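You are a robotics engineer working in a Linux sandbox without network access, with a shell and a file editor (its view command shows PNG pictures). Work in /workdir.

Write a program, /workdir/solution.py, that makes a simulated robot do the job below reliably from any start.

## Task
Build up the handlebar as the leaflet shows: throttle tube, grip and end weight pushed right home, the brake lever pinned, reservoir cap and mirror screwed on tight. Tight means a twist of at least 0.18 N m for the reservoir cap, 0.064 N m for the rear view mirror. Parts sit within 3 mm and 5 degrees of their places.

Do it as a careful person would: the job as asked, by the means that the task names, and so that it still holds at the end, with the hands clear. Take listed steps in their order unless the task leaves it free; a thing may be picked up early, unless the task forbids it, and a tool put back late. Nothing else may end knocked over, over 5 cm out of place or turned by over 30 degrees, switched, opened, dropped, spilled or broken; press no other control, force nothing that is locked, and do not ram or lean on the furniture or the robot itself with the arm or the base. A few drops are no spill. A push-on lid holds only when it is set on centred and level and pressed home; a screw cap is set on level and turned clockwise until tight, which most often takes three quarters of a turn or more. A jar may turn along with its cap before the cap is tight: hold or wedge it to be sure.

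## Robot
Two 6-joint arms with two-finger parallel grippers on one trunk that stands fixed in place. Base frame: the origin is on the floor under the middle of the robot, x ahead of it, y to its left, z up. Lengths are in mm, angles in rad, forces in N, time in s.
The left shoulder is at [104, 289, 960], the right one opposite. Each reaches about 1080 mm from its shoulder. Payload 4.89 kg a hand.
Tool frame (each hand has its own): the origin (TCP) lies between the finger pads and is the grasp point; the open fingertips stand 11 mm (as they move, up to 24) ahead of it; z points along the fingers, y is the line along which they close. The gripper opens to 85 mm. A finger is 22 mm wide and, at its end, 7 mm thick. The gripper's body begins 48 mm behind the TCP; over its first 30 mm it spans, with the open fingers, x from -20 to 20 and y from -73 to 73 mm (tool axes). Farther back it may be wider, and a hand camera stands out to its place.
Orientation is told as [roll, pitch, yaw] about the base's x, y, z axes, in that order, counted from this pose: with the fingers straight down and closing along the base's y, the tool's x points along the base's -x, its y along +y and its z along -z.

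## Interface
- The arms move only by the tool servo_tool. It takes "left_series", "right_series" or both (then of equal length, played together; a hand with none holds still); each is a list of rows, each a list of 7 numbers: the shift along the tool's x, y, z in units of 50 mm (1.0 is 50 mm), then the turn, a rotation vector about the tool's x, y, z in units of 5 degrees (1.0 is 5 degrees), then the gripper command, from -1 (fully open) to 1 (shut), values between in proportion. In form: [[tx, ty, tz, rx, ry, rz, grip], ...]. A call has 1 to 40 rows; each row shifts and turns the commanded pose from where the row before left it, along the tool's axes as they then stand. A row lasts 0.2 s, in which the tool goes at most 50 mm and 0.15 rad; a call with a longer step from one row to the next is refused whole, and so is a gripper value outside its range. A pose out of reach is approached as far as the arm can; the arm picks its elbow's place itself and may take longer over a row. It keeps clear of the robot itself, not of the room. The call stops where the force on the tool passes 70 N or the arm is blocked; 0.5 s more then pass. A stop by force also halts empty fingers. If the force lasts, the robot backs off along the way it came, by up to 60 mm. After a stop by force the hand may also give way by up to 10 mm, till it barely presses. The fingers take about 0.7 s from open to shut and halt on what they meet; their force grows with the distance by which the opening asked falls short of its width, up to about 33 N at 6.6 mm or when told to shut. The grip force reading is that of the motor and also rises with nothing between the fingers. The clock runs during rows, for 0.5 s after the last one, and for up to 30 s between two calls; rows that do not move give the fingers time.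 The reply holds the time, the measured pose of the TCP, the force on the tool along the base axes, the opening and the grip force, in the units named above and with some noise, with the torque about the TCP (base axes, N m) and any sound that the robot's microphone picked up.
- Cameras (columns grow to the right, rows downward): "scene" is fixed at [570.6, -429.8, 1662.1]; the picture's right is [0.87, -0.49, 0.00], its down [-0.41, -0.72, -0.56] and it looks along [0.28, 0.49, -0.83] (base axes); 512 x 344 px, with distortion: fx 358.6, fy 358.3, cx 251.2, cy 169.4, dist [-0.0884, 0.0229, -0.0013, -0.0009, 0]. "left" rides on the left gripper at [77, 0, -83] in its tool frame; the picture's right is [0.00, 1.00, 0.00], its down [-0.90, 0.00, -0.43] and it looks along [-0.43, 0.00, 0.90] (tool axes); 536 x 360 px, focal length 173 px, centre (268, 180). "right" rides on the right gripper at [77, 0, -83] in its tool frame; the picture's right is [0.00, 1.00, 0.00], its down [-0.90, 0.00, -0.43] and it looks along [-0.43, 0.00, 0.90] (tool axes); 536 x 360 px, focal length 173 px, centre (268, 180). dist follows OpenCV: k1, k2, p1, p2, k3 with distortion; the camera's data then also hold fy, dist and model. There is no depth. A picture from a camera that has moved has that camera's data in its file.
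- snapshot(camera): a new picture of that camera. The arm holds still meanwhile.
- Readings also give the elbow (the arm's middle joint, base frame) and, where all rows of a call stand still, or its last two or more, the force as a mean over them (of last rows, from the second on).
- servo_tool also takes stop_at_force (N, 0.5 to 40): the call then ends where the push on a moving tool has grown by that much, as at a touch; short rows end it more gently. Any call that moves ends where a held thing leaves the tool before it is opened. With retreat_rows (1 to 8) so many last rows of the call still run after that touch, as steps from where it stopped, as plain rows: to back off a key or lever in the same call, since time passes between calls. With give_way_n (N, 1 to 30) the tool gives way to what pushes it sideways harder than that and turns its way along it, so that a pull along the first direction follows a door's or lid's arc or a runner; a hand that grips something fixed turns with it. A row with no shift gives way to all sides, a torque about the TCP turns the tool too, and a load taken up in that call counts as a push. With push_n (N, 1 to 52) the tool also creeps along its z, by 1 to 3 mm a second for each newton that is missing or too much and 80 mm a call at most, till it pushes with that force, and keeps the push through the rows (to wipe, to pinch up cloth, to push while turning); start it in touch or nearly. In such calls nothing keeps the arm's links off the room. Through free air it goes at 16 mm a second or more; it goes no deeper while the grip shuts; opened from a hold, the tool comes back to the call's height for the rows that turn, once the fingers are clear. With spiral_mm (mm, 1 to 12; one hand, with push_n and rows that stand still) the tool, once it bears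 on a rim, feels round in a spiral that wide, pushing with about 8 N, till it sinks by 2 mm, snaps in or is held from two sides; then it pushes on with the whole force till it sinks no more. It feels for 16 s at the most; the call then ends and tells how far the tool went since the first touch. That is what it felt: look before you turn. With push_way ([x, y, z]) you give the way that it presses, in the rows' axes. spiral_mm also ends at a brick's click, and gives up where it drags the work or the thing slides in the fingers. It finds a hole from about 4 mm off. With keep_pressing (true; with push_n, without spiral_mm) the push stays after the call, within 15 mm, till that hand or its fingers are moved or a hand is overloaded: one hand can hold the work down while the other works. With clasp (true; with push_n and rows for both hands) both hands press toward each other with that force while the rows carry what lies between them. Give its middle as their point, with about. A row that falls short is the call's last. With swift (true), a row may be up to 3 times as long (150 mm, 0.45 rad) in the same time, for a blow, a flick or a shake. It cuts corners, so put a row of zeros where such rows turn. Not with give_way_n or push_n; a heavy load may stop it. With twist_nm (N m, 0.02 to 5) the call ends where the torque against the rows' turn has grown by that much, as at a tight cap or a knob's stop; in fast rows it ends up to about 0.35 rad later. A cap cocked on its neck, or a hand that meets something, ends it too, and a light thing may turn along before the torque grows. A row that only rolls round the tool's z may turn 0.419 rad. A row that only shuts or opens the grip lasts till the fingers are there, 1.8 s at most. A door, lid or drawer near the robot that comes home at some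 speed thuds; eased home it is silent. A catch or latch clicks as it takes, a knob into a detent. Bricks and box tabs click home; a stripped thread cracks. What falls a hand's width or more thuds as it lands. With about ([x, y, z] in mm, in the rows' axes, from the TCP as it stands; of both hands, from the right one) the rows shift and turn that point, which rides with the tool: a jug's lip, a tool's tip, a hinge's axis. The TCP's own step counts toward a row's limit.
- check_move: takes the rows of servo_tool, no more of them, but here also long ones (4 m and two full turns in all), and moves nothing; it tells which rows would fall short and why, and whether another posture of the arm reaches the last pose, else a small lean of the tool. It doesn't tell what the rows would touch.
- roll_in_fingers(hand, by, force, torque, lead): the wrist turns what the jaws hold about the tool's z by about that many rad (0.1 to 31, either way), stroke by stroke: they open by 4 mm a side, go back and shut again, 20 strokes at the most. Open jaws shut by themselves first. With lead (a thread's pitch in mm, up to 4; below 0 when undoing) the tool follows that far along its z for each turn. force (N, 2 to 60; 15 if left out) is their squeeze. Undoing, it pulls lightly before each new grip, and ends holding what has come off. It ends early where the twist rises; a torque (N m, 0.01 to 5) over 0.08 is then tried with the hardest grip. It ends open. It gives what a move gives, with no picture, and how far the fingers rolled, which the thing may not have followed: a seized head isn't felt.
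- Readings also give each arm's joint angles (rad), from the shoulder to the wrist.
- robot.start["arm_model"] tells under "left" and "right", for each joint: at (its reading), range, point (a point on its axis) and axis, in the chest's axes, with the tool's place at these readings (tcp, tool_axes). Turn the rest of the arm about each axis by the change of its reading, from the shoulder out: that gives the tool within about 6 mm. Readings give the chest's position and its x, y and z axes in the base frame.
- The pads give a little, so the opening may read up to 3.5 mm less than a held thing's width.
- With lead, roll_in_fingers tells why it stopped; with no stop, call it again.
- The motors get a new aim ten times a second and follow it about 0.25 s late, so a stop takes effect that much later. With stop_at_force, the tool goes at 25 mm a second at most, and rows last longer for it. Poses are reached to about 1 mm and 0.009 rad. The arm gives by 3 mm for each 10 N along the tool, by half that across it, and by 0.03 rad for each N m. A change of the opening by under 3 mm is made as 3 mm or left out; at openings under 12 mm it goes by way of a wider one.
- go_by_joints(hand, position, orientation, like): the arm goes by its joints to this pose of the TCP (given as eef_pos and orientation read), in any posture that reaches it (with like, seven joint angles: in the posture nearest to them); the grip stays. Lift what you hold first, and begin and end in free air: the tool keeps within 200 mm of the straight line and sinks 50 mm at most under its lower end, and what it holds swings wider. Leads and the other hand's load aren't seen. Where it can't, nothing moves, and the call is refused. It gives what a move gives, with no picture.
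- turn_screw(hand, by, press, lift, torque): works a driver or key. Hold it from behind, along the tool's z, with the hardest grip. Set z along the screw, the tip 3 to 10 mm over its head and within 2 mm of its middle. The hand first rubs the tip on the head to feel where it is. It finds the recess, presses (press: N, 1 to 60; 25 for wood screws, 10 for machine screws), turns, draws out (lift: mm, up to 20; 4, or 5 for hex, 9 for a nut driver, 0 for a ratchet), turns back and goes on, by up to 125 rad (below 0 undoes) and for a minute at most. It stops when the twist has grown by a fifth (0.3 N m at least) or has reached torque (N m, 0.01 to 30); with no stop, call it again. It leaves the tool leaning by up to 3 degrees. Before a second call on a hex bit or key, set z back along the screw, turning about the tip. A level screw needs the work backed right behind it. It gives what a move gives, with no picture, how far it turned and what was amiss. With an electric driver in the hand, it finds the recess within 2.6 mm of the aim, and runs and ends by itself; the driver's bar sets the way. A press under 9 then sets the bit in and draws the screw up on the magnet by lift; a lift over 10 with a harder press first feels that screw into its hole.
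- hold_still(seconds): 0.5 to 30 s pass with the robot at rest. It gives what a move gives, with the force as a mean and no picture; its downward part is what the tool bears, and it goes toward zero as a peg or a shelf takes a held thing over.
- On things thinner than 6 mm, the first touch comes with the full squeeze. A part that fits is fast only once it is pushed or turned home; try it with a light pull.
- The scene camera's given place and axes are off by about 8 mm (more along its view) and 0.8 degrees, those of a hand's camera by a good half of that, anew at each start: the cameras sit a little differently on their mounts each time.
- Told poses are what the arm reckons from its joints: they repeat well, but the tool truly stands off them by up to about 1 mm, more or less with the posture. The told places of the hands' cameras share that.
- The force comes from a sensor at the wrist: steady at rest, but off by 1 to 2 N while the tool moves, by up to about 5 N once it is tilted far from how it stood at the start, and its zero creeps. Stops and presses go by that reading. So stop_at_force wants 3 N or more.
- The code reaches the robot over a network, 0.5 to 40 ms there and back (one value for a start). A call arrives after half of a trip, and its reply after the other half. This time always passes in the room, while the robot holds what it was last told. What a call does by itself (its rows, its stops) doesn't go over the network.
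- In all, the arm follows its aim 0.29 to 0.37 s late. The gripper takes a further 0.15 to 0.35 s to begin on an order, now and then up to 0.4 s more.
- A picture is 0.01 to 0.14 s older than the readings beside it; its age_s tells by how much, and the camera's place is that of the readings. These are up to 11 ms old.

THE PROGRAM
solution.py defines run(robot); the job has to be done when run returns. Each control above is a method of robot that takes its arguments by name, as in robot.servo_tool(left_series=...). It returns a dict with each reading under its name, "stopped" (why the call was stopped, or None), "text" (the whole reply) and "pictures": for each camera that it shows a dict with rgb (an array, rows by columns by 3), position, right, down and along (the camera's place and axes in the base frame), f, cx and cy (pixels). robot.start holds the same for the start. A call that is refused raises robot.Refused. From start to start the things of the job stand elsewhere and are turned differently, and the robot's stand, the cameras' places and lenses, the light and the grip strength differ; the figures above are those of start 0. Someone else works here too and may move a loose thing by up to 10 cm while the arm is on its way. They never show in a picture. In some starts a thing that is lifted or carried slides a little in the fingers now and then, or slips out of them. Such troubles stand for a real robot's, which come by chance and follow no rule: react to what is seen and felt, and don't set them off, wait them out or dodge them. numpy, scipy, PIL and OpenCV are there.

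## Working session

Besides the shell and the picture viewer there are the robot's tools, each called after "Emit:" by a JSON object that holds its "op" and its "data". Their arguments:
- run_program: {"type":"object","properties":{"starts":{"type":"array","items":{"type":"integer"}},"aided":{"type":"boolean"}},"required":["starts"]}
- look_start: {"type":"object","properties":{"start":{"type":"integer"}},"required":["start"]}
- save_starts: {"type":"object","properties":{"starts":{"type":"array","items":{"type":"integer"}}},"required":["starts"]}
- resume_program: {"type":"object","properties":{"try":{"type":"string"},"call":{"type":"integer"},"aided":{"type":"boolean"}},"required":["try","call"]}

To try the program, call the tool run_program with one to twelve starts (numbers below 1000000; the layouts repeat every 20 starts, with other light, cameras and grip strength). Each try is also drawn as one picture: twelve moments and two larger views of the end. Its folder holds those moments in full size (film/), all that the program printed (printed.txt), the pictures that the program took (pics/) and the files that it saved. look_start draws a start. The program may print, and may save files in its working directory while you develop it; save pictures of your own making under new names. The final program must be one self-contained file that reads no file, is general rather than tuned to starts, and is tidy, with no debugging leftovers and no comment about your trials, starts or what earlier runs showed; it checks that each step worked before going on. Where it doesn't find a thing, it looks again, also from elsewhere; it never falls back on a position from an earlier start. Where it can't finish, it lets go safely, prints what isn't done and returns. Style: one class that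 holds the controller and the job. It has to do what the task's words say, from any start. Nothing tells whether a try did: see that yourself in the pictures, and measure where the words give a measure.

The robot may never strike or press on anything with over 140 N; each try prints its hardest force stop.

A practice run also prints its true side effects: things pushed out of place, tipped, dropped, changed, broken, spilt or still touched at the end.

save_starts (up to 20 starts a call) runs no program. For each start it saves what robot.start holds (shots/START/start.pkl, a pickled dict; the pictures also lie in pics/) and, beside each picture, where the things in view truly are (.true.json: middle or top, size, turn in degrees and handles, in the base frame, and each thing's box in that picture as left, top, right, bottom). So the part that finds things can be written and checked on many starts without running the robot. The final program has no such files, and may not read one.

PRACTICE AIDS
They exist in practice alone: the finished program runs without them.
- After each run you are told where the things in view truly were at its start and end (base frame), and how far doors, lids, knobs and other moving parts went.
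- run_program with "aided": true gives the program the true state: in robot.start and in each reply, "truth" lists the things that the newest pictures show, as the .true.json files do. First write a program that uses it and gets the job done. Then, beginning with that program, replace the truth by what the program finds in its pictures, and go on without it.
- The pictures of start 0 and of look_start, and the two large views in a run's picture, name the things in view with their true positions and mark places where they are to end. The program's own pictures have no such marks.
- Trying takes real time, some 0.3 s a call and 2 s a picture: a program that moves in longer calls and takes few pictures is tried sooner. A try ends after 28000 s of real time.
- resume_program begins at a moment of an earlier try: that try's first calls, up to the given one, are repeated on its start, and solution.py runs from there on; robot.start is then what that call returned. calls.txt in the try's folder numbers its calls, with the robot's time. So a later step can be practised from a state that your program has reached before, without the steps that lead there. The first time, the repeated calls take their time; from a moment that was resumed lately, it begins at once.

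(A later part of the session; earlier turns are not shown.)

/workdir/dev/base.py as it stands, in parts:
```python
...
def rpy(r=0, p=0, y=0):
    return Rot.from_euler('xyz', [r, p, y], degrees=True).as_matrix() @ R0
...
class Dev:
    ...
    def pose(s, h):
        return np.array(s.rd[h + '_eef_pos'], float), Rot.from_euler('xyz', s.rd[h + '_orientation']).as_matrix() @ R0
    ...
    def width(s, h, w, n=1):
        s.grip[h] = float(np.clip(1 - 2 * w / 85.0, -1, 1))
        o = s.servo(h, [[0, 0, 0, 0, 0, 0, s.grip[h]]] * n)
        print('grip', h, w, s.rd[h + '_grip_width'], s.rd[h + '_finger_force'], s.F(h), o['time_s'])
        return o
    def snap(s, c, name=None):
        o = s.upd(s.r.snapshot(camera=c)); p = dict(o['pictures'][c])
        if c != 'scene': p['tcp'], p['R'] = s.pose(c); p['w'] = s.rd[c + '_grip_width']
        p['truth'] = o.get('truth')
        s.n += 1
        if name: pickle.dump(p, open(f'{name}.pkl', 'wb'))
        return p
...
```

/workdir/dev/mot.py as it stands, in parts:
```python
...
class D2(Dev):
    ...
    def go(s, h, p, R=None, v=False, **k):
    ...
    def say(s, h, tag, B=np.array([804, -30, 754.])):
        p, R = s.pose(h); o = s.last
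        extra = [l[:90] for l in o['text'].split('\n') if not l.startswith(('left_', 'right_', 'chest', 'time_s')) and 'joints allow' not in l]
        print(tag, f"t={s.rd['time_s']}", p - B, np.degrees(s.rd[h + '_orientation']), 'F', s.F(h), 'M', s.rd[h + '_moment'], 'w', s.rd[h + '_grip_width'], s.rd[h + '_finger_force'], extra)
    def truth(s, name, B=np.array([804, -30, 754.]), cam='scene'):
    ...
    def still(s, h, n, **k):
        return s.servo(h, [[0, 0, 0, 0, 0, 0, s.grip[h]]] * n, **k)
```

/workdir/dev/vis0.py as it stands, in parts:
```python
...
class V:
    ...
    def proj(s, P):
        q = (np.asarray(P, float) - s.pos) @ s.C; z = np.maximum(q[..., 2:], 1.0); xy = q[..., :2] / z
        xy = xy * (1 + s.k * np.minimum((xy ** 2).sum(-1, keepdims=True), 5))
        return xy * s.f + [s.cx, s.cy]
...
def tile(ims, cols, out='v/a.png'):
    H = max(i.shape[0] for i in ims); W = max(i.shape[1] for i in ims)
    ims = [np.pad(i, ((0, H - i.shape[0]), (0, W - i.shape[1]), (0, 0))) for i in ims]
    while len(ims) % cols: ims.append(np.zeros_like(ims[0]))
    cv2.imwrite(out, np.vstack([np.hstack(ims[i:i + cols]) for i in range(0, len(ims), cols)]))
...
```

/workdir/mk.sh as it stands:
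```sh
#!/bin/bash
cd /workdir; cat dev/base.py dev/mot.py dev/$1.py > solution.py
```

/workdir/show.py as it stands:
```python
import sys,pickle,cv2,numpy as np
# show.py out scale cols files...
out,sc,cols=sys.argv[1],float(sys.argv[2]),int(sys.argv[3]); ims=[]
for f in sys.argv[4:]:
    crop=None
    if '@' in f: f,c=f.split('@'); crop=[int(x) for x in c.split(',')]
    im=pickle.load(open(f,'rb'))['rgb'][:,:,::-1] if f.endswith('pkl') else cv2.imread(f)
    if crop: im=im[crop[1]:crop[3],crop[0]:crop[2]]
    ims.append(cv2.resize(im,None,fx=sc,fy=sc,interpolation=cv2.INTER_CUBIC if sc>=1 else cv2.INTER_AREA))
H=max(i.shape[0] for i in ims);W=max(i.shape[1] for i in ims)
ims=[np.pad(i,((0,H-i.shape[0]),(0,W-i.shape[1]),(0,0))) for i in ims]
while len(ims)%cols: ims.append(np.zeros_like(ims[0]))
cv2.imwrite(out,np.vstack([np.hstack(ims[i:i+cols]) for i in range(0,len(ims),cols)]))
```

View /workdir/v/a.png

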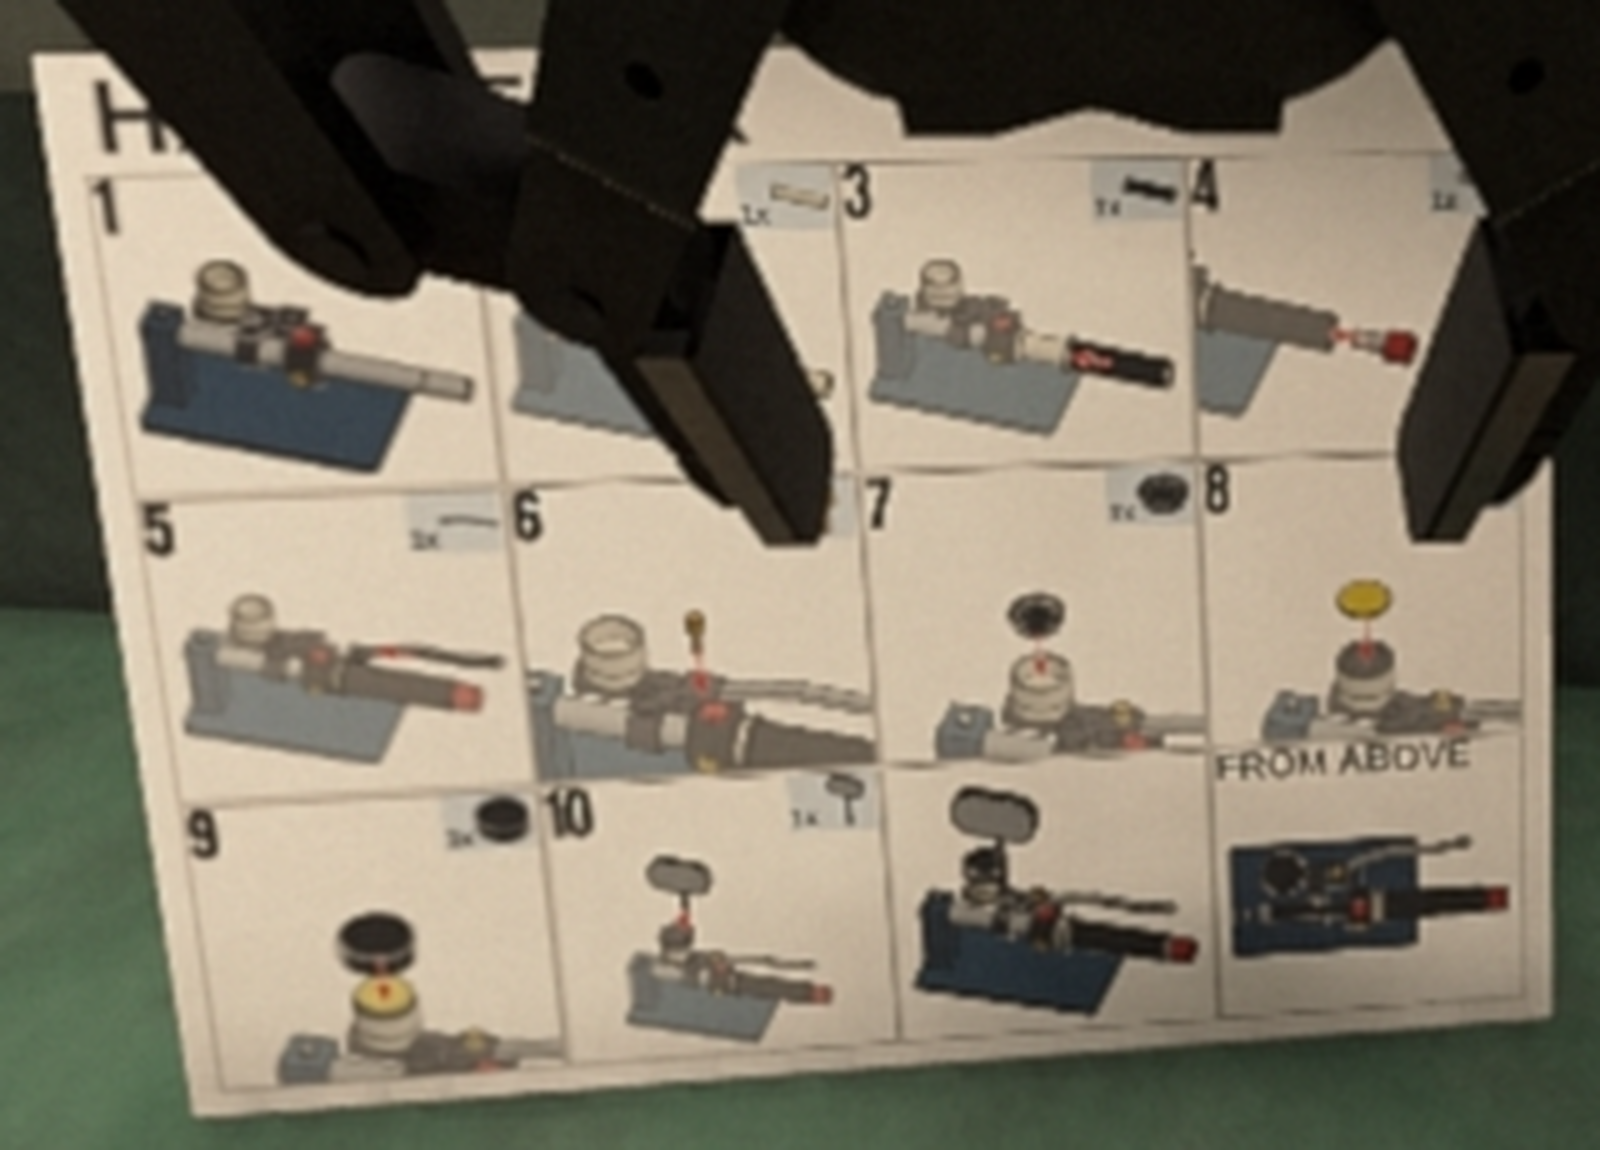

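```bash
cd /workdir; cat > t8.py <<'EOF'
exec(open('m0.py').read())
def ortho(v,z,x0,x1,y0,y1,sc,gain=1.0,grid=10):
    ys=np.arange(y0,y1,1/sc); xs=np.arange(x0,x1,1/sc)
    P=np.stack([*np.meshgrid(xs,ys,indexing='ij'),np.full((len(xs),len(ys)),z)],-1)
    uv=v.proj(P).astype(np.float32); im=cv2.remap(v.raw,uv[...,0],uv[...,1],cv2.INTER_CUBIC)[:,:,::-1]
    im=(255*(im/255.)**gain).astype(np.uint8).copy()
    for x in range(int(np.ceil(x0/grid))*grid,x1,grid):
        for y in range(int(np.ceil(y0/grid))*grid,y1,grid): cv2.circle(im,(int((y-y0)*sc),int((x-x0)*sc)),1,(0,255,0),-1)
        cv2.putText(im,str(x),(0,int((x-x0)*sc)+4),0,.4,(0,255,255))
    for y in range(int(np.ceil(y0/grid))*grid,y1,grid): cv2.putText(im,str(y),(int((y-y0)*sc)-12,10),0,.4,(0,255,255))
    return im
if __name__=='__main__':
    tile([ortho(W[n],20,70,145,-330,-140,8) for n in ['l0','l1']],1)
    print({n:v.pos for n,v in W.items()})
EOF
python3 t8.py; python3 show.py v/b.png 1.8 2 runs/005_start9/{f0,f1,f2}.pkl runs/004_start9/h4.pkl
```

```text
{'top0': array([-65.96,  -3.29, 339.5 ]), 'top1': array([-65.82,  56.4 , 269.04]), 'leaf1': array([ 25.32,  -5.19, 329.33]), 'h0': array([-55.86,  36.77, 255.23]), 'h1': array([  30.26, -150.55,  254.52]), 'h2': array([  69.25, -110.77,  190.37]), 'h3': array([  70.74, -156.38,  115.53]), 'h4': array([   4.1 , -287.16,  127.9 ]), 'l0': array([  44.64, -224.07,  154.48]), 'l1': array([ 23.87, -92.72, 130.6 ]), 't0': array([-145.42, -233.94,  190.07]), 'w0': array([-175.41,  -99.43,  170.03]), 'g0': array([-138.71,  230.88,  180.52]), 'd0': array([-60.52, 311.51, 139.37]), 'm0': array([-97.05, 311.39, 101.37]), 'h5': array([ 77.28, 175.44, 250.81]), 'h6': array([ -9.48,  91.73, 244.07]), 'f0': array([ 53.84, -74.49, 126.35]), 'f1': array([ 54.33, -40.75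,  95.12]), 'f2': array([   3.94, -226.  ,  106.78]), 'w20': array([  14.01, -350.26,  128.57]), 'w40': array([  13.77, -350.46,  129.31]), 'w60': array([  13.26, -351.11,  128.53]), 'w85': array([  14.09, -351.01,  128.29])}
```

View /workdir/v/a.png

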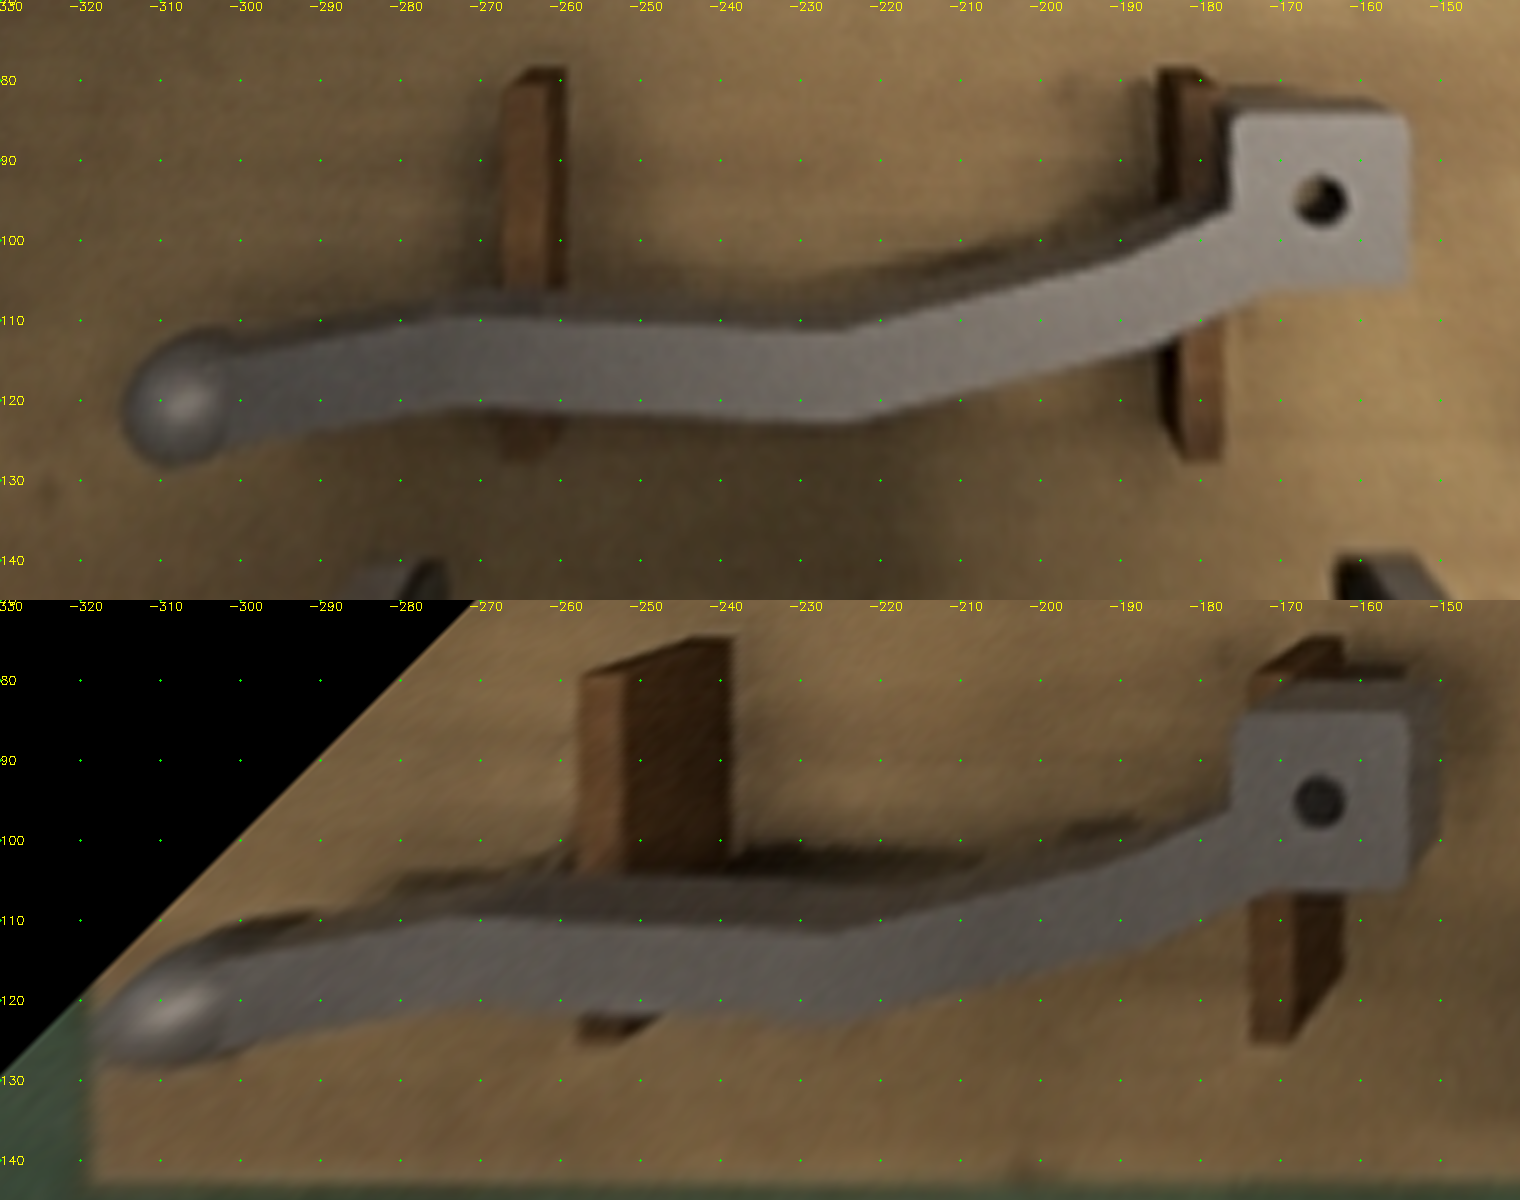

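View /workdir/v/b.png

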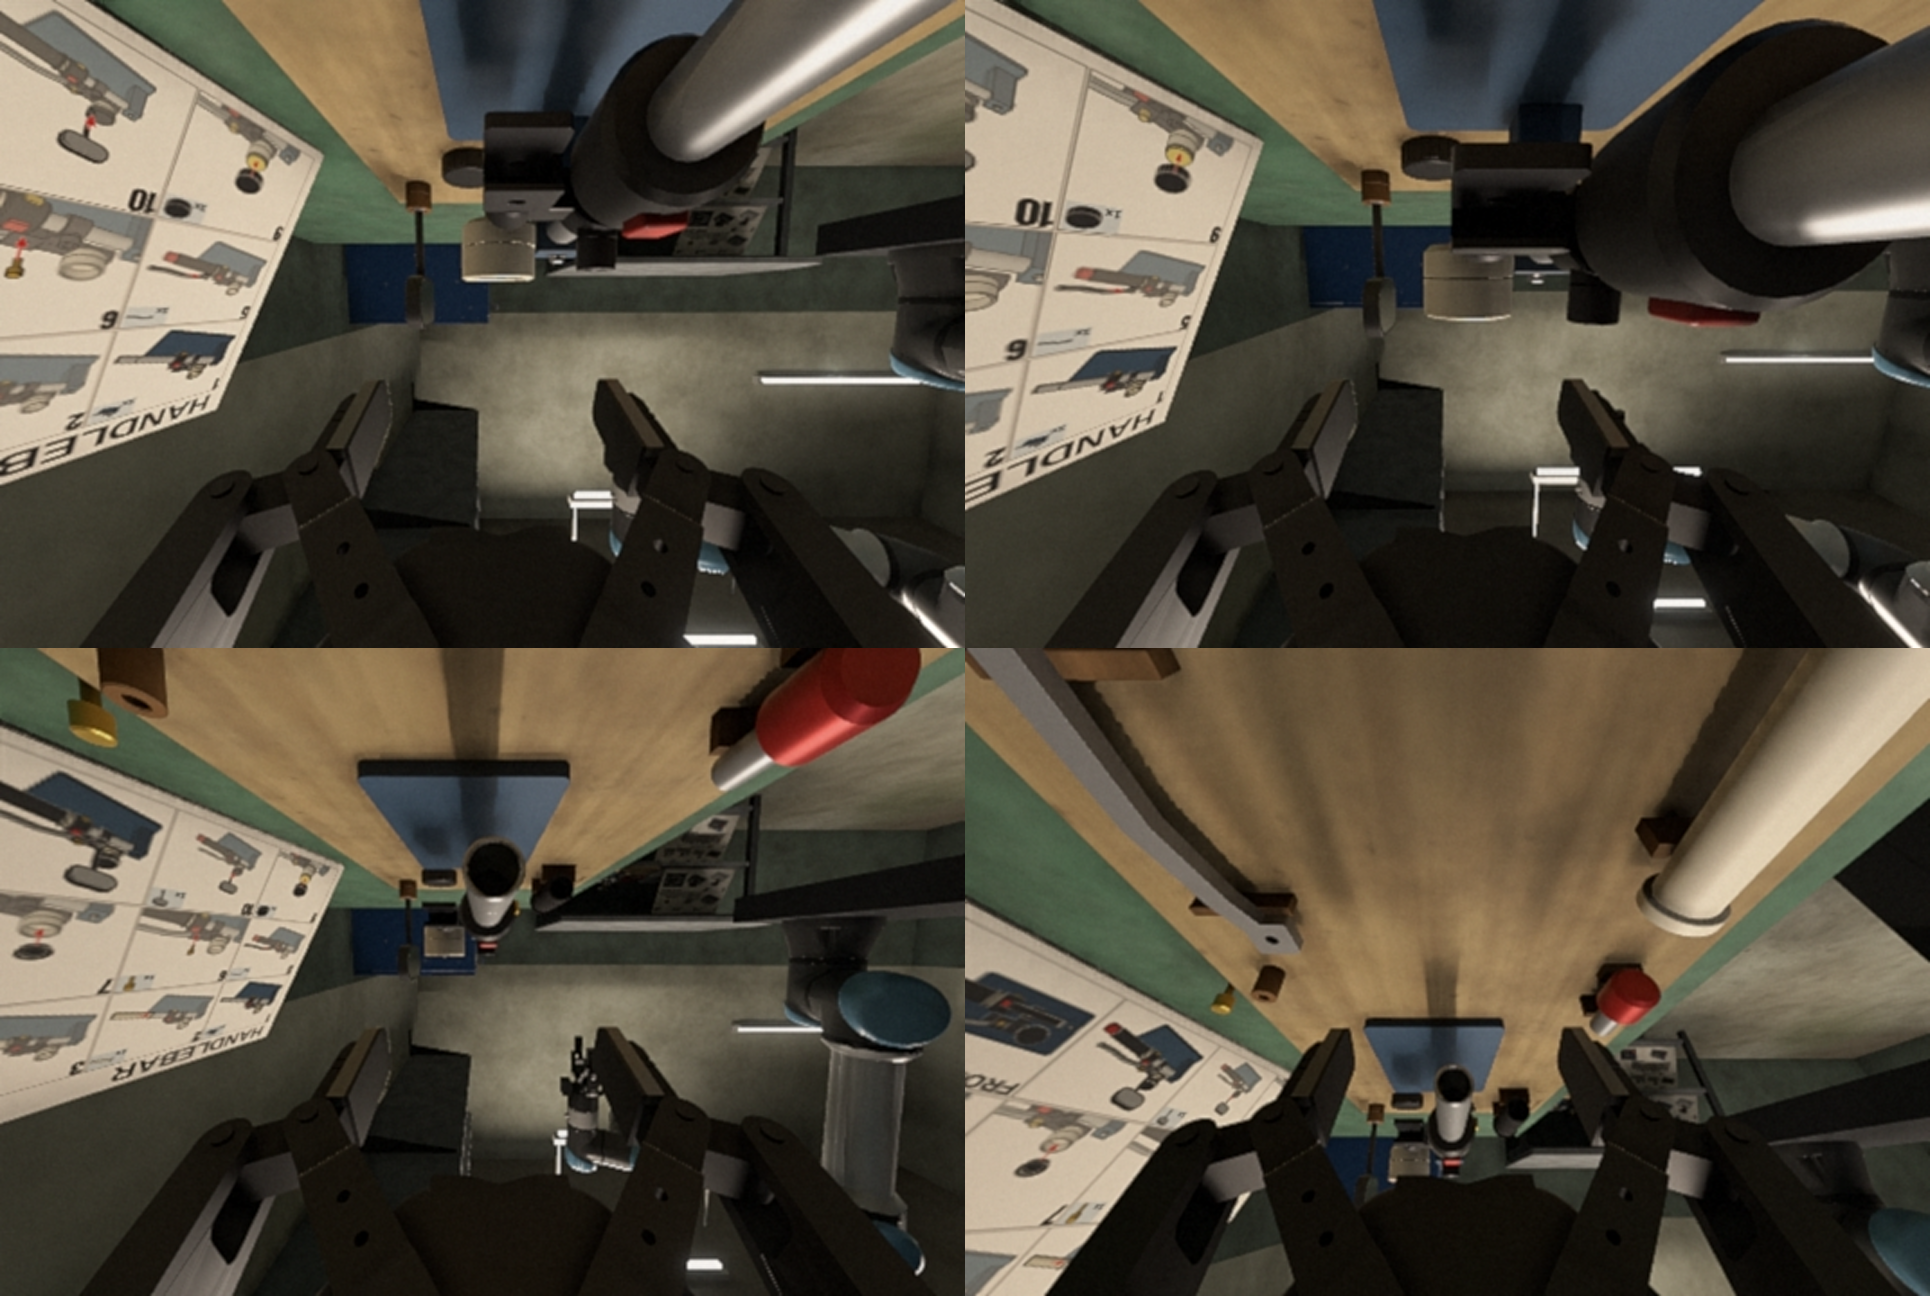

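```bash
cd /workdir; cat > dev/e12.py <<'EOF'
def run(robot):
    d = D2(robot); B = np.array([804, -30, 754.]); h = 'right'; L = 'left'
    d.width(L, 55); d.go(L, B + [0, 156, 200]); d.go(L, B + [-200, 400, 300]); d.truth('handlebar')
    R = rpy(0, 0, -90 + 15); g = np.array([113.4, -212, 30]); hole = np.array([95, -165, 16.]); off = g - hole
    d.go(h, B + [113, -212, 160], R); d.width(h, 30); d.go(h, B + g + [0, 0, 30], R); d.go(h, B + g, R); d.width(h, 0); d.say(h, 'gripped'); d.truth('lever'); d.snap(h, 'l0')
    d.go(h, B + g + [0, 0, 90], R); d.truth('lever'); d.snap(h, 'l1')
    d.go(h, B + off + [41, 20, 110], R); d.go(h, B + off + [41, 20, 86], R); d.say(h, 'above'); d.snap(h, 'l2')
    d.go(h, B + off + [41, 20, 76], R, step=1, stop_at_force=3); d.say(h, 'touch'); d.truth('lever'); d.snap(h, 'l3')
    z = d.pose(h)[0][2] - B[2] - off[2] + 0.3
    for y in (26, 30, 36, 44, 50, 56):
        d.go(h, B + off + [41, y, z], R, step=2, stop_at_force=6); d.say(h, 'slide'); d.truth('lever')
        if d.last['stopped']: break
    p = d.pose(h)[0]; d.snap(h, 'l4')
    for v in ([0, 0, 6], [0, 0, -6], [-6, 0, 0], [6, 0, 0]):
        d.go(h, p + v + [0, -1, 0], R, step=1, stop_at_force=4); d.say(h, f'probe {v}'); d.truth('lever'); d.go(h, p + [0, -1, 0], R)
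    d.go(h, B + off + [41, 46, z], R); d.go(h, B + off + [41, 50, z], R); d.say(h, 'in'); d.snap(h, 'l5')
    d.width(h, 25); d.truth('lever'); d.snap(h, 'l6'); d.go(h, d.pose(h)[0] + [0, 0, 50], R); d.truth('lever'); d.still(h, 40); d.truth('lever')
    d.go(h, B + [41, -27, 125], rpy(0, 0, -90)); d.snap(h, 'l7')
EOF
./mk.sh e12
```

```text
(no output)
```

Emit:
{"op": "resume_program", "data": {"try": "013_start9", "call": 126, "aided": true}}

```text
start 9: the program ran to its end; ended at 176 s after 57 calls; force stops 0; side effects: none; picture: runs/015_start9/film.png
truly, at the start (base frame, mm): throttle tube middle [709.0, -288.0, 782.0], turned -39.0 degrees; rubber grip middle [709.0, 200.0, 786.0], turned -119.0 degrees; bar end weight middle [689.0, -126.0, 776.0], turned -93.0 degrees; brake lever middle [911.0, -265.0, 770.0], turned -90.0 degrees; pivot pin middle [974.0, -115.0, 756.0], turned -118.0 degrees; rubber diaphragm middle [777.0, 249.0, 760.0], turned -164.0 degrees; diaphragm plate middle [813.0, 320.0, 759.0], turned 178.0 degrees; reservoir cap middle [869.0, 195.0, 763.0], turned -90.0 degrees; rear view mirror middle [929.0, 265.0, 835.0], turned -90.0 degrees
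truly, at the end (base frame, mm): throttle tube middle [805.0, -82.0, 833.0], turned 179.0 degrees; rubber grip middle [805.0, -85.0, 833.0], turned 67.0 degrees; bar end weight middle [805.0, -144.0, 833.0], turned 90.0 degrees; brake lever middle [857.0, -52.0, 832.0], turned -89.0 degrees; pivot pin middle [974.0, -115.0, 756.0], turned -118.0 degrees; rubber diaphragm middle [777.0, 249.0, 760.0], turned -164.0 degrees; reservoir cap middle [869.0, 195.0, 763.0], turned -90.0 degrees; rear view mirror middle [929.0, 265.0, 835.0], turned -90.0 degrees; handlebar middle [820.0, -4.0, 812.0], turned -90.0 degrees; handlebar board middle [804.0, -30.0, 761.0], turned -90.0 degrees; handlebar leaflet middle [1142.0, 18.0, 873.0], turned -79.0 degrees
e force on the tool changed by as much as was asked; the']
   TRUE brake lever [ 53. -50.  79.] -89.0 1 [70. 88.]
slide t=143.3 [ 59.9 -20.9  93.3] [ -0.11   0.17 -74.89] F [ 0.  -0.3 -0.1] M [0.05, 0.01, 0.03] w 10.8 38.8 []
   TRUE brake lever [ 53. -44.  79.] -89.0 1 [70. 88.]
slide t=144.5 [ 58.9 -17.   93.6] [  0.29  -0.29 -75.4 ] F [ 0.2 -0.6  0.4] M [0.1, 0.02, 0.01] w 10.8 38.8 []
   TRUE brake lever [ 52. -40.  80.] -89.0 0 [72. 88.]
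slide t=146.0 [ 59.9 -11.5  93.5] [ -0.23  -0.17 -75.11] F [ 2.  -0.9 -0.9] M [0.02, -0.08, -0.09] w 10.8 39.3 []
   TRUE brake lever [ 53. -35.  80.] -89.0 0 [71. 88.]
slide t=147.8 [60.  -3.1 93.3] [  0.11   0.23 -75.  ] F [ 3.8 -1.6 -0.5] M [0.08, -0.02, -0.15] w 10.8 39.1 []
   TRUE brake lever [ 53. -26.  79.] -89.0 0 [71. 88.]
slide t=149.3 [59.5  2.3 94.3] [  0.17  -0.4  -75.4 ] F [ 4.2 -1.7 -0.7] M [0.06, -0.07, -0.19] w 10.8 38.5 []
   TRUE brake lever [ 53. -21.  80.] -89.0 0 [72. 88.]
slide t=150.8 [59.6  4.3 93.4] [  0.17  -0.17 -75.29] F [ 3.  -0.1 -0.6] M [-0.07, -0.01, -0.14] w 10.8 38.7 ['stopped in row 4 (right hand): the force on the tool changed by as much as was asked; the ']
   TRUE brake lever [ 53. -19.  80.] -89.0 0 [71. 88.]
probe [0, 0, 6] t=152.1 [59.3  3.9 94. ] [  0.23   0.23 -75.17] F [ 3.1 -0.3 -0.8] M [-0.04, -0.01, -0.14] w 10.8 39.2 ['stopped in row 4 (right hand): the force on the tool changed by as much as was asked; the ']
   TRUE brake lever [ 53. -19.  80.] -89.0 0 [71. 89.]
probe [0, 0, -6] t=154.7 [59.6  3.8 93.6] [  0.     0.23 -74.89] F [2.8 0.  0.1] M [0.02, -0.05, -0.14] w 10.8 38.7 ['stopped in row 5 (right hand): the force on the tool changed by as much as was asked; the ']
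   TRUE brake lever [ 53. -20.  79.] -89.0 0 [71. 88.]
probe [-6, 0, 0] t=157.0 [59.3  2.9 93.7] [  0.29  -0.4  -75.  ] F [ 3.1  0.6 -0.5] M [0.03, 0.09, -0.14] w 10.8 39.4 ['stopped in row 4 (right hand): the force on the tool changed by as much as was asked; the ']
   TRUE brake lever [ 53. -20.  80.] -89.0 0 [72. 88.]
probe [6, 0, 0] t=160.0 [65.5  3.5 93.2] [  0.     0.23 -75.  ] F [0.  0.  0.5] M [0.02, 0.04, 0.0] w 10.8 39.0 []
   TRUE brake lever [ 59. -20.  79.] -89.0 0 [71. 88.]
in t=162.9 [59.6  1.8 93.4] [ -0.17  -0.17 -75.11] F [ 4.  -1.2  0.6] M [-0.02, -0.06, -0.17] w 10.8 38.6 []
grip right 25 24.4 0.0 [ 0.  -0.1  0.2] 164.7
   TRUE brake lever [ 53. -22.  78.] -89.0 2 [67. 89.]
   TRUE brake lever [ 53. -22.  78.] -89.0 2 [67. 89.]
   TRUE brake lever [ 53. -22.  78.] -89.0 2 [67. 89.]
```

```bash
cd /workdir; cut -c1-230 runs/015_start9/printed.txt | head -60; python3 show.py v/a.png 3.5 3 $(for n in l1 l2 l3 l5 l6 l7; do echo runs/015_start9/$n.pkl@180,60,360,240; done)
```

```text
grip left 55 54.7 0.0 [0.  0.  0.3] 124.6
   TRUE handlebar board [0. 0. 7.] -90.0 0 [-14.  29.]
   TRUE handlebar [16. 26. 58.] -90.0 0 [  0. 116.]
   TRUE handlebar leaflet [338.  48. 119.] -79.0 0 [-14. 251.]
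grip right 30 30.4 0.1 [-0.1 -0.1  0.1] 131.3
grip right 0 10.8 38.6 [0.2 0.2 0.1] 135.0
gripped t=135.0 [ 113.4 -211.9   30. ] [  0.11  -0.23 -74.89] F [0.2 0.2 0.1] M [-0.05, 0.04, 0.02] w 10.8 38.6 []
   TRUE brake lever [ 107. -235.   16.] -89.0 0 [ 8. 24.]
   TRUE brake lever [ 107. -235.  106.] -89.0 0 [ 98. 114.]
above t=139.1 [ 58.6 -26.8 100.1] [ -0.11  -0.23 -74.89] F [-0.1  0.2 -0.8] M [-0.01, -0.01, 0.01] w 10.8 38.7 []
touch t=141.9 [ 59.8 -26.8  93.1] [  0.     0.17 -75.  ] F [0.4 0.1 0.5] M [0.04, 0.02, 0.01] w 10.8 38.8 ['stopped in row 11 (right hand): the force on the tool changed by as much as was asked; the']
   TRUE brake lever [ 53. -50.  79.] -89.0 1 [70. 88.]
slide t=143.3 [ 59.9 -20.9  93.3] [ -0.11   0.17 -74.89] F [ 0.  -0.3 -0.1] M [0.05, 0.01, 0.03] w 10.8 38.8 []
   TRUE brake lever [ 53. -44.  79.] -89.0 1 [70. 88.]
slide t=144.5 [ 58.9 -17.   93.6] [  0.29  -0.29 -75.4 ] F [ 0.2 -0.6  0.4] M [0.1, 0.02, 0.01] w 10.8 38.8 []
   TRUE brake lever [ 52. -40.  80.] -89.0 0 [72. 88.]
slide t=146.0 [ 59.9 -11.5  93.5] [ -0.23  -0.17 -75.11] F [ 2.  -0.9 -0.9] M [0.02, -0.08, -0.09] w 10.8 39.3 []
   TRUE brake lever [ 53. -35.  80.] -89.0 0 [71. 88.]
slide t=147.8 [60.  -3.1 93.3] [  0.11   0.23 -75.  ] F [ 3.8 -1.6 -0.5] M [0.08, -0.02, -0.15] w 10.8 39.1 []
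   TRUE brake lever [ 53. -26.  79.] -89.0 0 [71. 88.]
slide t=149.3 [59.5  2.3 94.3] [  0.17  -0.4  -75.4 ] F [ 4.2 -1.7 -0.7] M [0.06, -0.07, -0.19] w 10.8 38.5 []
   TRUE brake lever [ 53. -21.  80.] -89.0 0 [72. 88.]
slide t=150.8 [59.6  4.3 93.4] [  0.17  -0.17 -75.29] F [ 3.  -0.1 -0.6] M [-0.07, -0.01, -0.14] w 10.8 38.7 ['stopped in row 4 (right hand): the force on the tool changed by as much as was asked; the ']
   TRUE brake lever [ 53. -19.  80.] -89.0 0 [71. 88.]
probe [0, 0, 6] t=152.1 [59.3  3.9 94. ] [  0.23   0.23 -75.17] F [ 3.1 -0.3 -0.8] M [-0.04, -0.01, -0.14] w 10.8 39.2 ['stopped in row 4 (right hand): the force on the tool changed by as much as was asked; the ']
   TRUE brake lever [ 53. -19.  80.] -89.0 0 [71. 89.]
probe [0, 0, -6] t=154.7 [59.6  3.8 93.6] [  0.     0.23 -74.89] F [2.8 0.  0.1] M [0.02, -0.05, -0.14] w 10.8 38.7 ['stopped in row 5 (right hand): the force on the tool changed by as much as was asked; the ']
   TRUE brake lever [ 53. -20.  79.] -89.0 0 [71. 88.]
probe [-6, 0, 0] t=157.0 [59.3  2.9 93.7] [  0.29  -0.4  -75.  ] F [ 3.1  0.6 -0.5] M [0.03, 0.09, -0.14] w 10.8 39.4 ['stopped in row 4 (right hand): the force on the tool changed by as much as was asked; the ']
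   TRUE brake lever [ 53. -20.  80.] -89.0 0 [72. 88.]
probe [6, 0, 0] t=160.0 [65.5  3.5 93.2] [  0.     0.23 -75.  ] F [0.  0.  0.5] M [0.02, 0.04, 0.0] w 10.8 39.0 []
   TRUE brake lever [ 59. -20.  79.] -89.0 0 [71. 88.]
in t=162.9 [59.6  1.8 93.4] [ -0.17  -0.17 -75.11] F [ 4.  -1.2  0.6] M [-0.02, -0.06, -0.17] w 10.8 38.6 []
grip right 25 24.4 0.0 [ 0.  -0.1  0.2] 164.7
   TRUE brake lever [ 53. -22.  78.] -89.0 2 [67. 89.]
   TRUE brake lever [ 53. -22.  78.] -89.0 2 [67. 89.]
   TRUE brake lever [ 53. -22.  78.] -89.0 2 [67. 89.]
```

View /workdir/v/a.png

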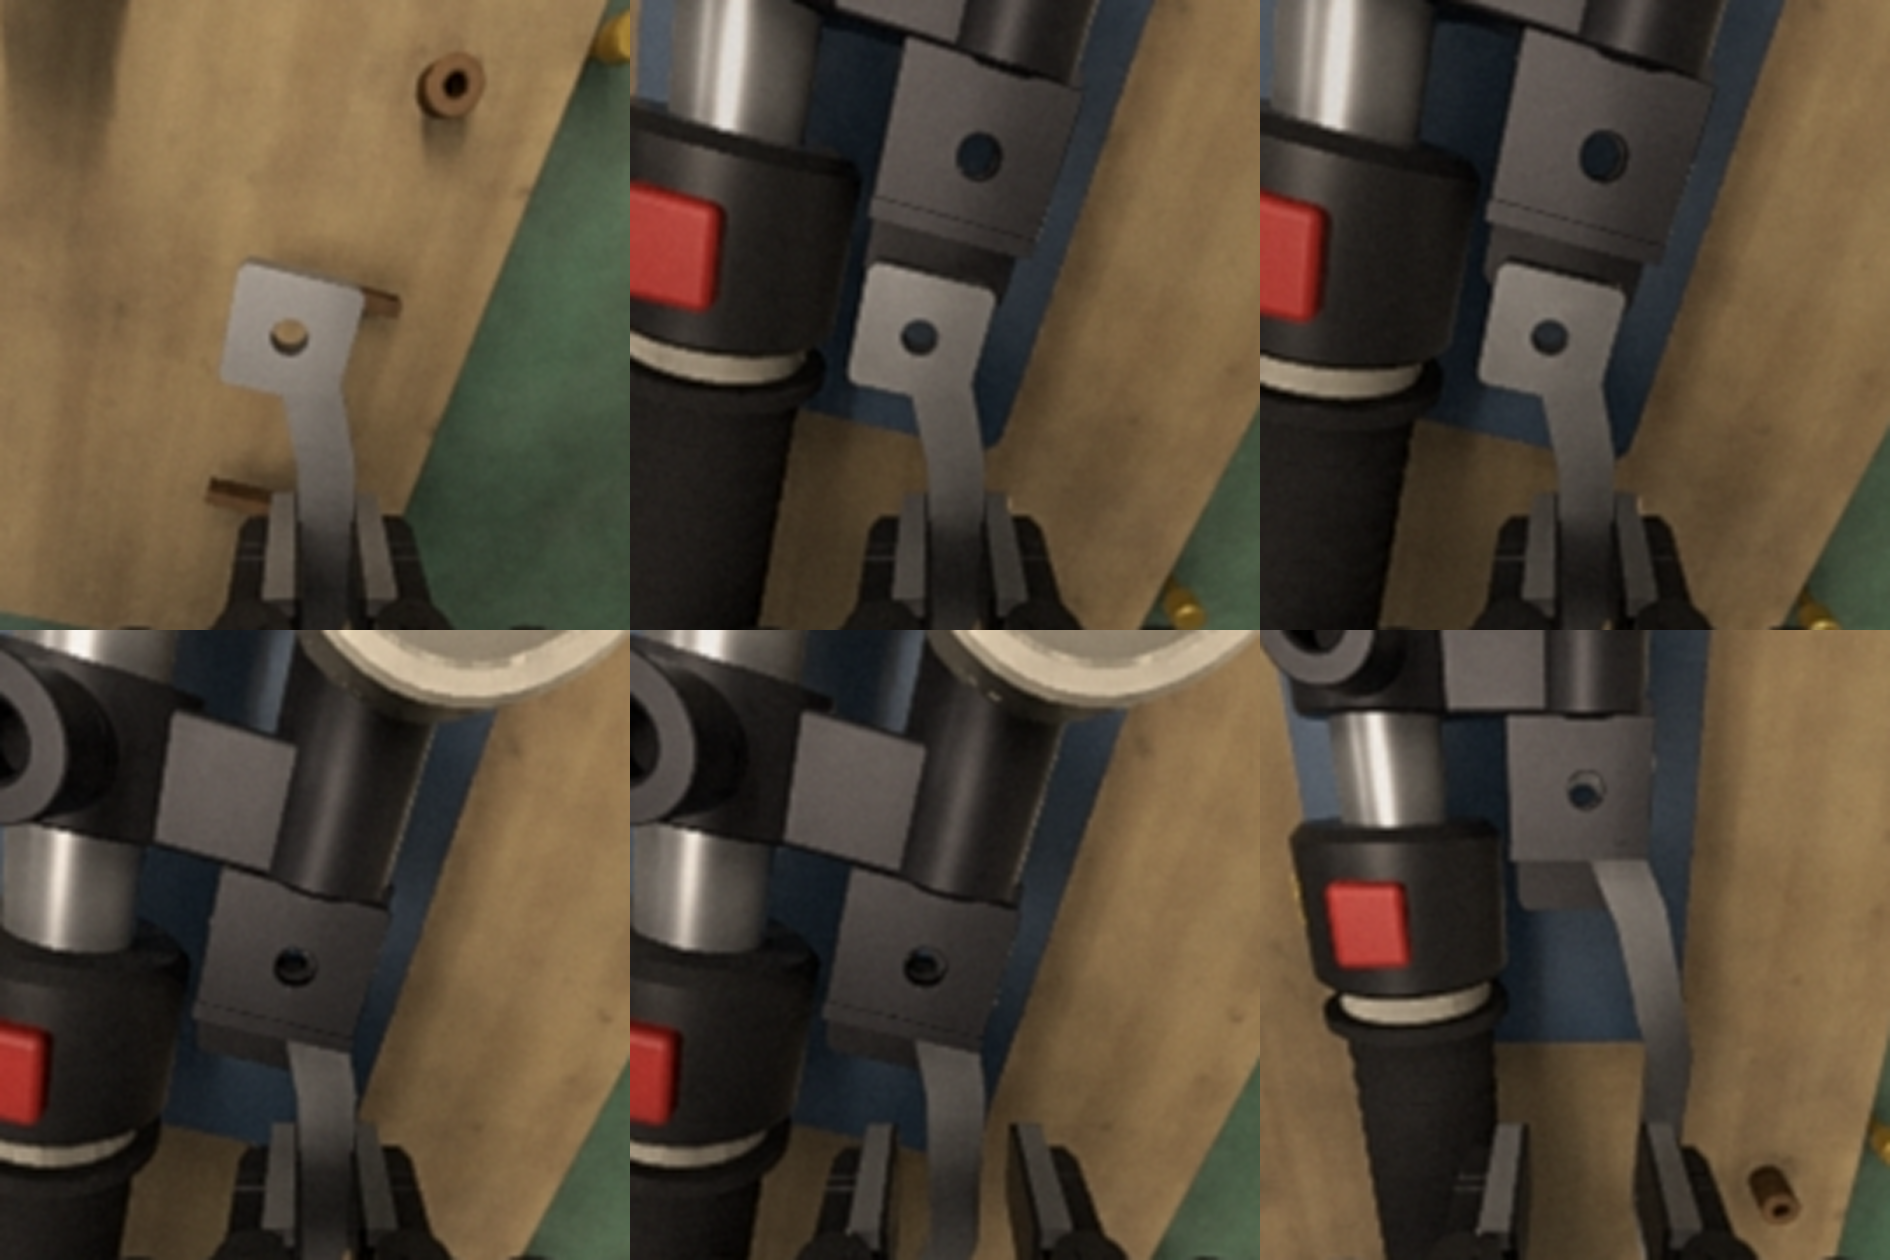

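```bash
cd /workdir; tail -3 runs/015_start9/calls.txt; cat > dev/e13.py <<'EOF'
def run(robot):
    d = D2(robot); B = np.array([804, -30, 754.]); h = 'right'; L = 'left'
    R = rpy(0, -15, 0); print(R[:, 2]); head = np.array([170, -85, 14.]); off = -19 * R[:, 2]
    d.go(h, B + [41, -27, 170], rpy(0, 0, -90)); d.go(h, B + head + off + [0, 0, 100], R); d.width(h, 30); d.go(h, B + head + off + [0, 0, 30], R); d.snap(h, 'p0'); d.go(h, B + head + off, R); d.width(h, 0); d.say(h, 'gripped'); d.truth('pin'); d.snap(h, 'p1')
    d.go(h, B + head + off + [0, 0, 140], R); d.truth('pin'); d.snap(h, 'p2')
    tip = off + [0, 0, 28]
    d.go(h, B + tip + [43, 51.5, 120], R); d.go(h, B + tip + [43, 51.5, 92], R); d.snap(h, 'p3'); d.say(h, 'above'); d.truth('pin')
    d.still(h, 10, push_n=12, spiral_mm=5, push_way=[float(x) for x in R.T @ [0, 0, -1]]); d.say(h, 'spiral'); print(d.last['text'][:400]); d.truth('pin lever'); d.snap(h, 'p4')
    d.width(h, 24); d.truth('pin lever'); d.go(h, d.pose(h)[0] + [0, 0, 25]); d.snap(h, 'p5'); d.width(h, 0)
    d.go(h, B + [41, 50, 140], rpy()); d.go(h, B + [41, 50, 110], rpy(), stop_at_force=12); d.say(h, 'pressed'); d.truth('pin lever')
    d.go(h, B + [41, 50, 200], rpy()); d.snap(h, 'p6'); d.go(h, B + [-250, -300, 300], rpy())
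    h = L; R = rpy(); d.go(h, B + [-27, 279, 120], R); d.width(h, 60); d.go(h, B + [-27, 279, 50], R); d.snap(h, 'd0'); d.go(h, B + [-27, 279, 25.5], R)
    for w in (43, 39, 36, 33, 30, 27, 24, 20, 50): d.width(h, w, 2); d.snap(h, f'dw{w}')
    d.truth('diaph')
EOF
./mk.sh e13
```

```text
181 174.6 s snapshot
182 175.9 s servo_tool
183 175.9 s snapshot
```

Emit:
{"op": "resume_program", "data": {"try": "015_start9", "call": 182, "aided": true}}

```text
start 9: the program ran to its end; ended at 228 s after 54 calls; force stops 0; side effects: none; picture: runs/016_start9/film.png
truly, at the start (base frame, mm): throttle tube middle [709.0, -288.0, 782.0], turned -39.0 degrees; rubber grip middle [709.0, 200.0, 786.0], turned -119.0 degrees; bar end weight middle [689.0, -126.0, 776.0], turned -93.0 degrees; brake lever middle [911.0, -265.0, 770.0], turned -90.0 degrees; pivot pin middle [974.0, -115.0, 756.0], turned -118.0 degrees; rubber diaphragm middle [777.0, 249.0, 760.0], turned -164.0 degrees; diaphragm plate middle [813.0, 320.0, 759.0], turned 178.0 degrees; reservoir cap middle [869.0, 195.0, 763.0], turned -90.0 degrees; rear view mirror middle [929.0, 265.0, 835.0], turned -90.0 degrees
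truly, at the end (base frame, mm): rubber grip middle [805.0, -85.0, 833.0], turned 24.0 degrees; bar end weight middle [805.0, -144.0, 833.0], turned 90.0 degrees; brake lever middle [856.0, -51.0, 832.0], turned -90.0 degrees; pivot pin middle [842.0, 20.0, 853.0], turned -124.0 degrees; rubber diaphragm middle [733.0, 284.0, 760.0], turned -175.0 degrees; diaphragm plate middle [813.0, 320.0, 759.0], turned 178.0 degrees; reservoir cap middle [869.0, 195.0, 763.0], turned -90.0 degrees; rear view mirror middle [929.0, 265.0, 835.0], turned -90.0 degrees; handlebar middle [820.0, -4.0, 812.0], turned -90.0 degrees; handlebar board middle [804.0, -30.0, 761.0], turned -90.0 degrees; handlebar leaflet middle [1142.0, 18.0, 873.0], turned -79.0 degrees
[ 0.26  0.   -0.97]
grip right 30 30.4 0.0 [ 0.  -0.2  0.4] 181.2
grip right 0 13.1 38.4 [ 0.3 -0.7  0.1] 185.0
gripped t=185.0 [165.1 -84.9  32.7] [  0.   -15.13  -0.29] F [ 0.3 -0.7  0.1] M [0.1, 0.02, 0.02] w 13.1 38.4 []
   TRUE pivot pin [170. -85.   2.] -118.0 2 [-14.  18.]
   TRUE pivot pin [170. -85. 141.] -117.0 2 [125. 157.]
above t=189.3 [ 38.2  51.7 139.1] [  0.11 -14.78  -0.4 ] F [-0.4  0.   0.2] M [0.0, -0.06, 0.0] w 12.9 38.8 ['taken']
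   TRUE pivot pin [ 43.  51. 108.] -118.0 2 [ 92. 125.]
spiral t=197.9 [ 33.7  51.2 129.2] [ -0.69 -15.64  -0.17] F [-0.3 -0.6  1. ] M [0.0, -0.07, 0.0] w 12.9 39.2 ['the right tool went since the first touch: [-4.6, -0.2, -7.1]', 'stopped in row 10 (right hand): it sank and bears again, or is held from two sides; the co']
time_s: 197.9
left_eef_pos: [604.8, 370.3, 1054.7]
left_orientation: [-0.003, 0.001, -1.569]
left_contact_force: [-0.4, -0.1, 0.1]
left_mean force: [-0.02, -0.07, 0.04]
left_moment: [0.03, -0.06, -0.01]
left_grip_width: 54.7
left_finger_force: 0.1
left_joint angles: [-0.155, 0.115, 0.0, 1.676, 1.785, 1.573, -1.724]
left_elbow: [108.9, 420.9, 1382.0]
right_eef_pos: [837.7, 21.2, 883.2]
right_orient
   TRUE brake lever [ 53. -22.  80.] -90.0 0 [72. 88.]
   TRUE pivot pin [ 40.  51. 100.] -121.0 5 [ 83. 116.]
grip right 24 23.7 0.0 [0.  0.3 0.3] 199.3
   TRUE brake lever [ 53. -22.  78.] -90.0 2 [67. 89.]
   TRUE pivot pin [ 38.  51. 100.] -123.0 14 [ 82. 118.]
grip right 0 0.0 31.1 [ 0.1 -0.1 -0.2] 201.8
pressed t=204.4 [ 41.   50.4 138.8] [ 0.   -0.29 -0.17] F [0.5 0.2 1.7] M [-0.02, -0.01, 0.0] w 0.0 28.5 ['stopped in row 1 (right hand): the force on the tool changed by as much as was asked; the ']
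   TRUE brake lever [ 52. -21.  79.] -90.0 0 [71. 88.]
   TRUE pivot pin [38. 50. 99.] -124.0 14 [ 81. 116.]
grip left 60 60.7 0.0 [-0.1  0.  -0.1] 213.2
grip left 43 42.8 0.1 [-0.4  0.1  0.6] 216.8
grip left 39 38.9 0.1 [-0.4  0.   0.5] 218.0
grip left 36 35.6 0.1 [-0.3  0.2  0.2] 219.8
grip left 33 32.9 0.1 [-0.2  0.1  0.3] 220.9
grip left 30 29.7 0.0 [-0.3  0.1  0.4] 222.1
grip left 27 26.9 0.1 [-0.3  0.   0.4] 223.9
grip left 24 23.7 0.1 [-0.4  0.1  0.3] 225.1
grip left 20 19.6 0.1 [-0.4  0.2  0.3] 226.2
grip left 50 49.7 0.0 [-0.4 -0.1  0.2] 227.8
   TRUE rubber diaphragm [-71. 314.   6.] -175.0 0 [ 0. 12.]
   TRUE diaphragm plate [  9. 350.   5.] 178.0 0 [ 0. 11.]
```

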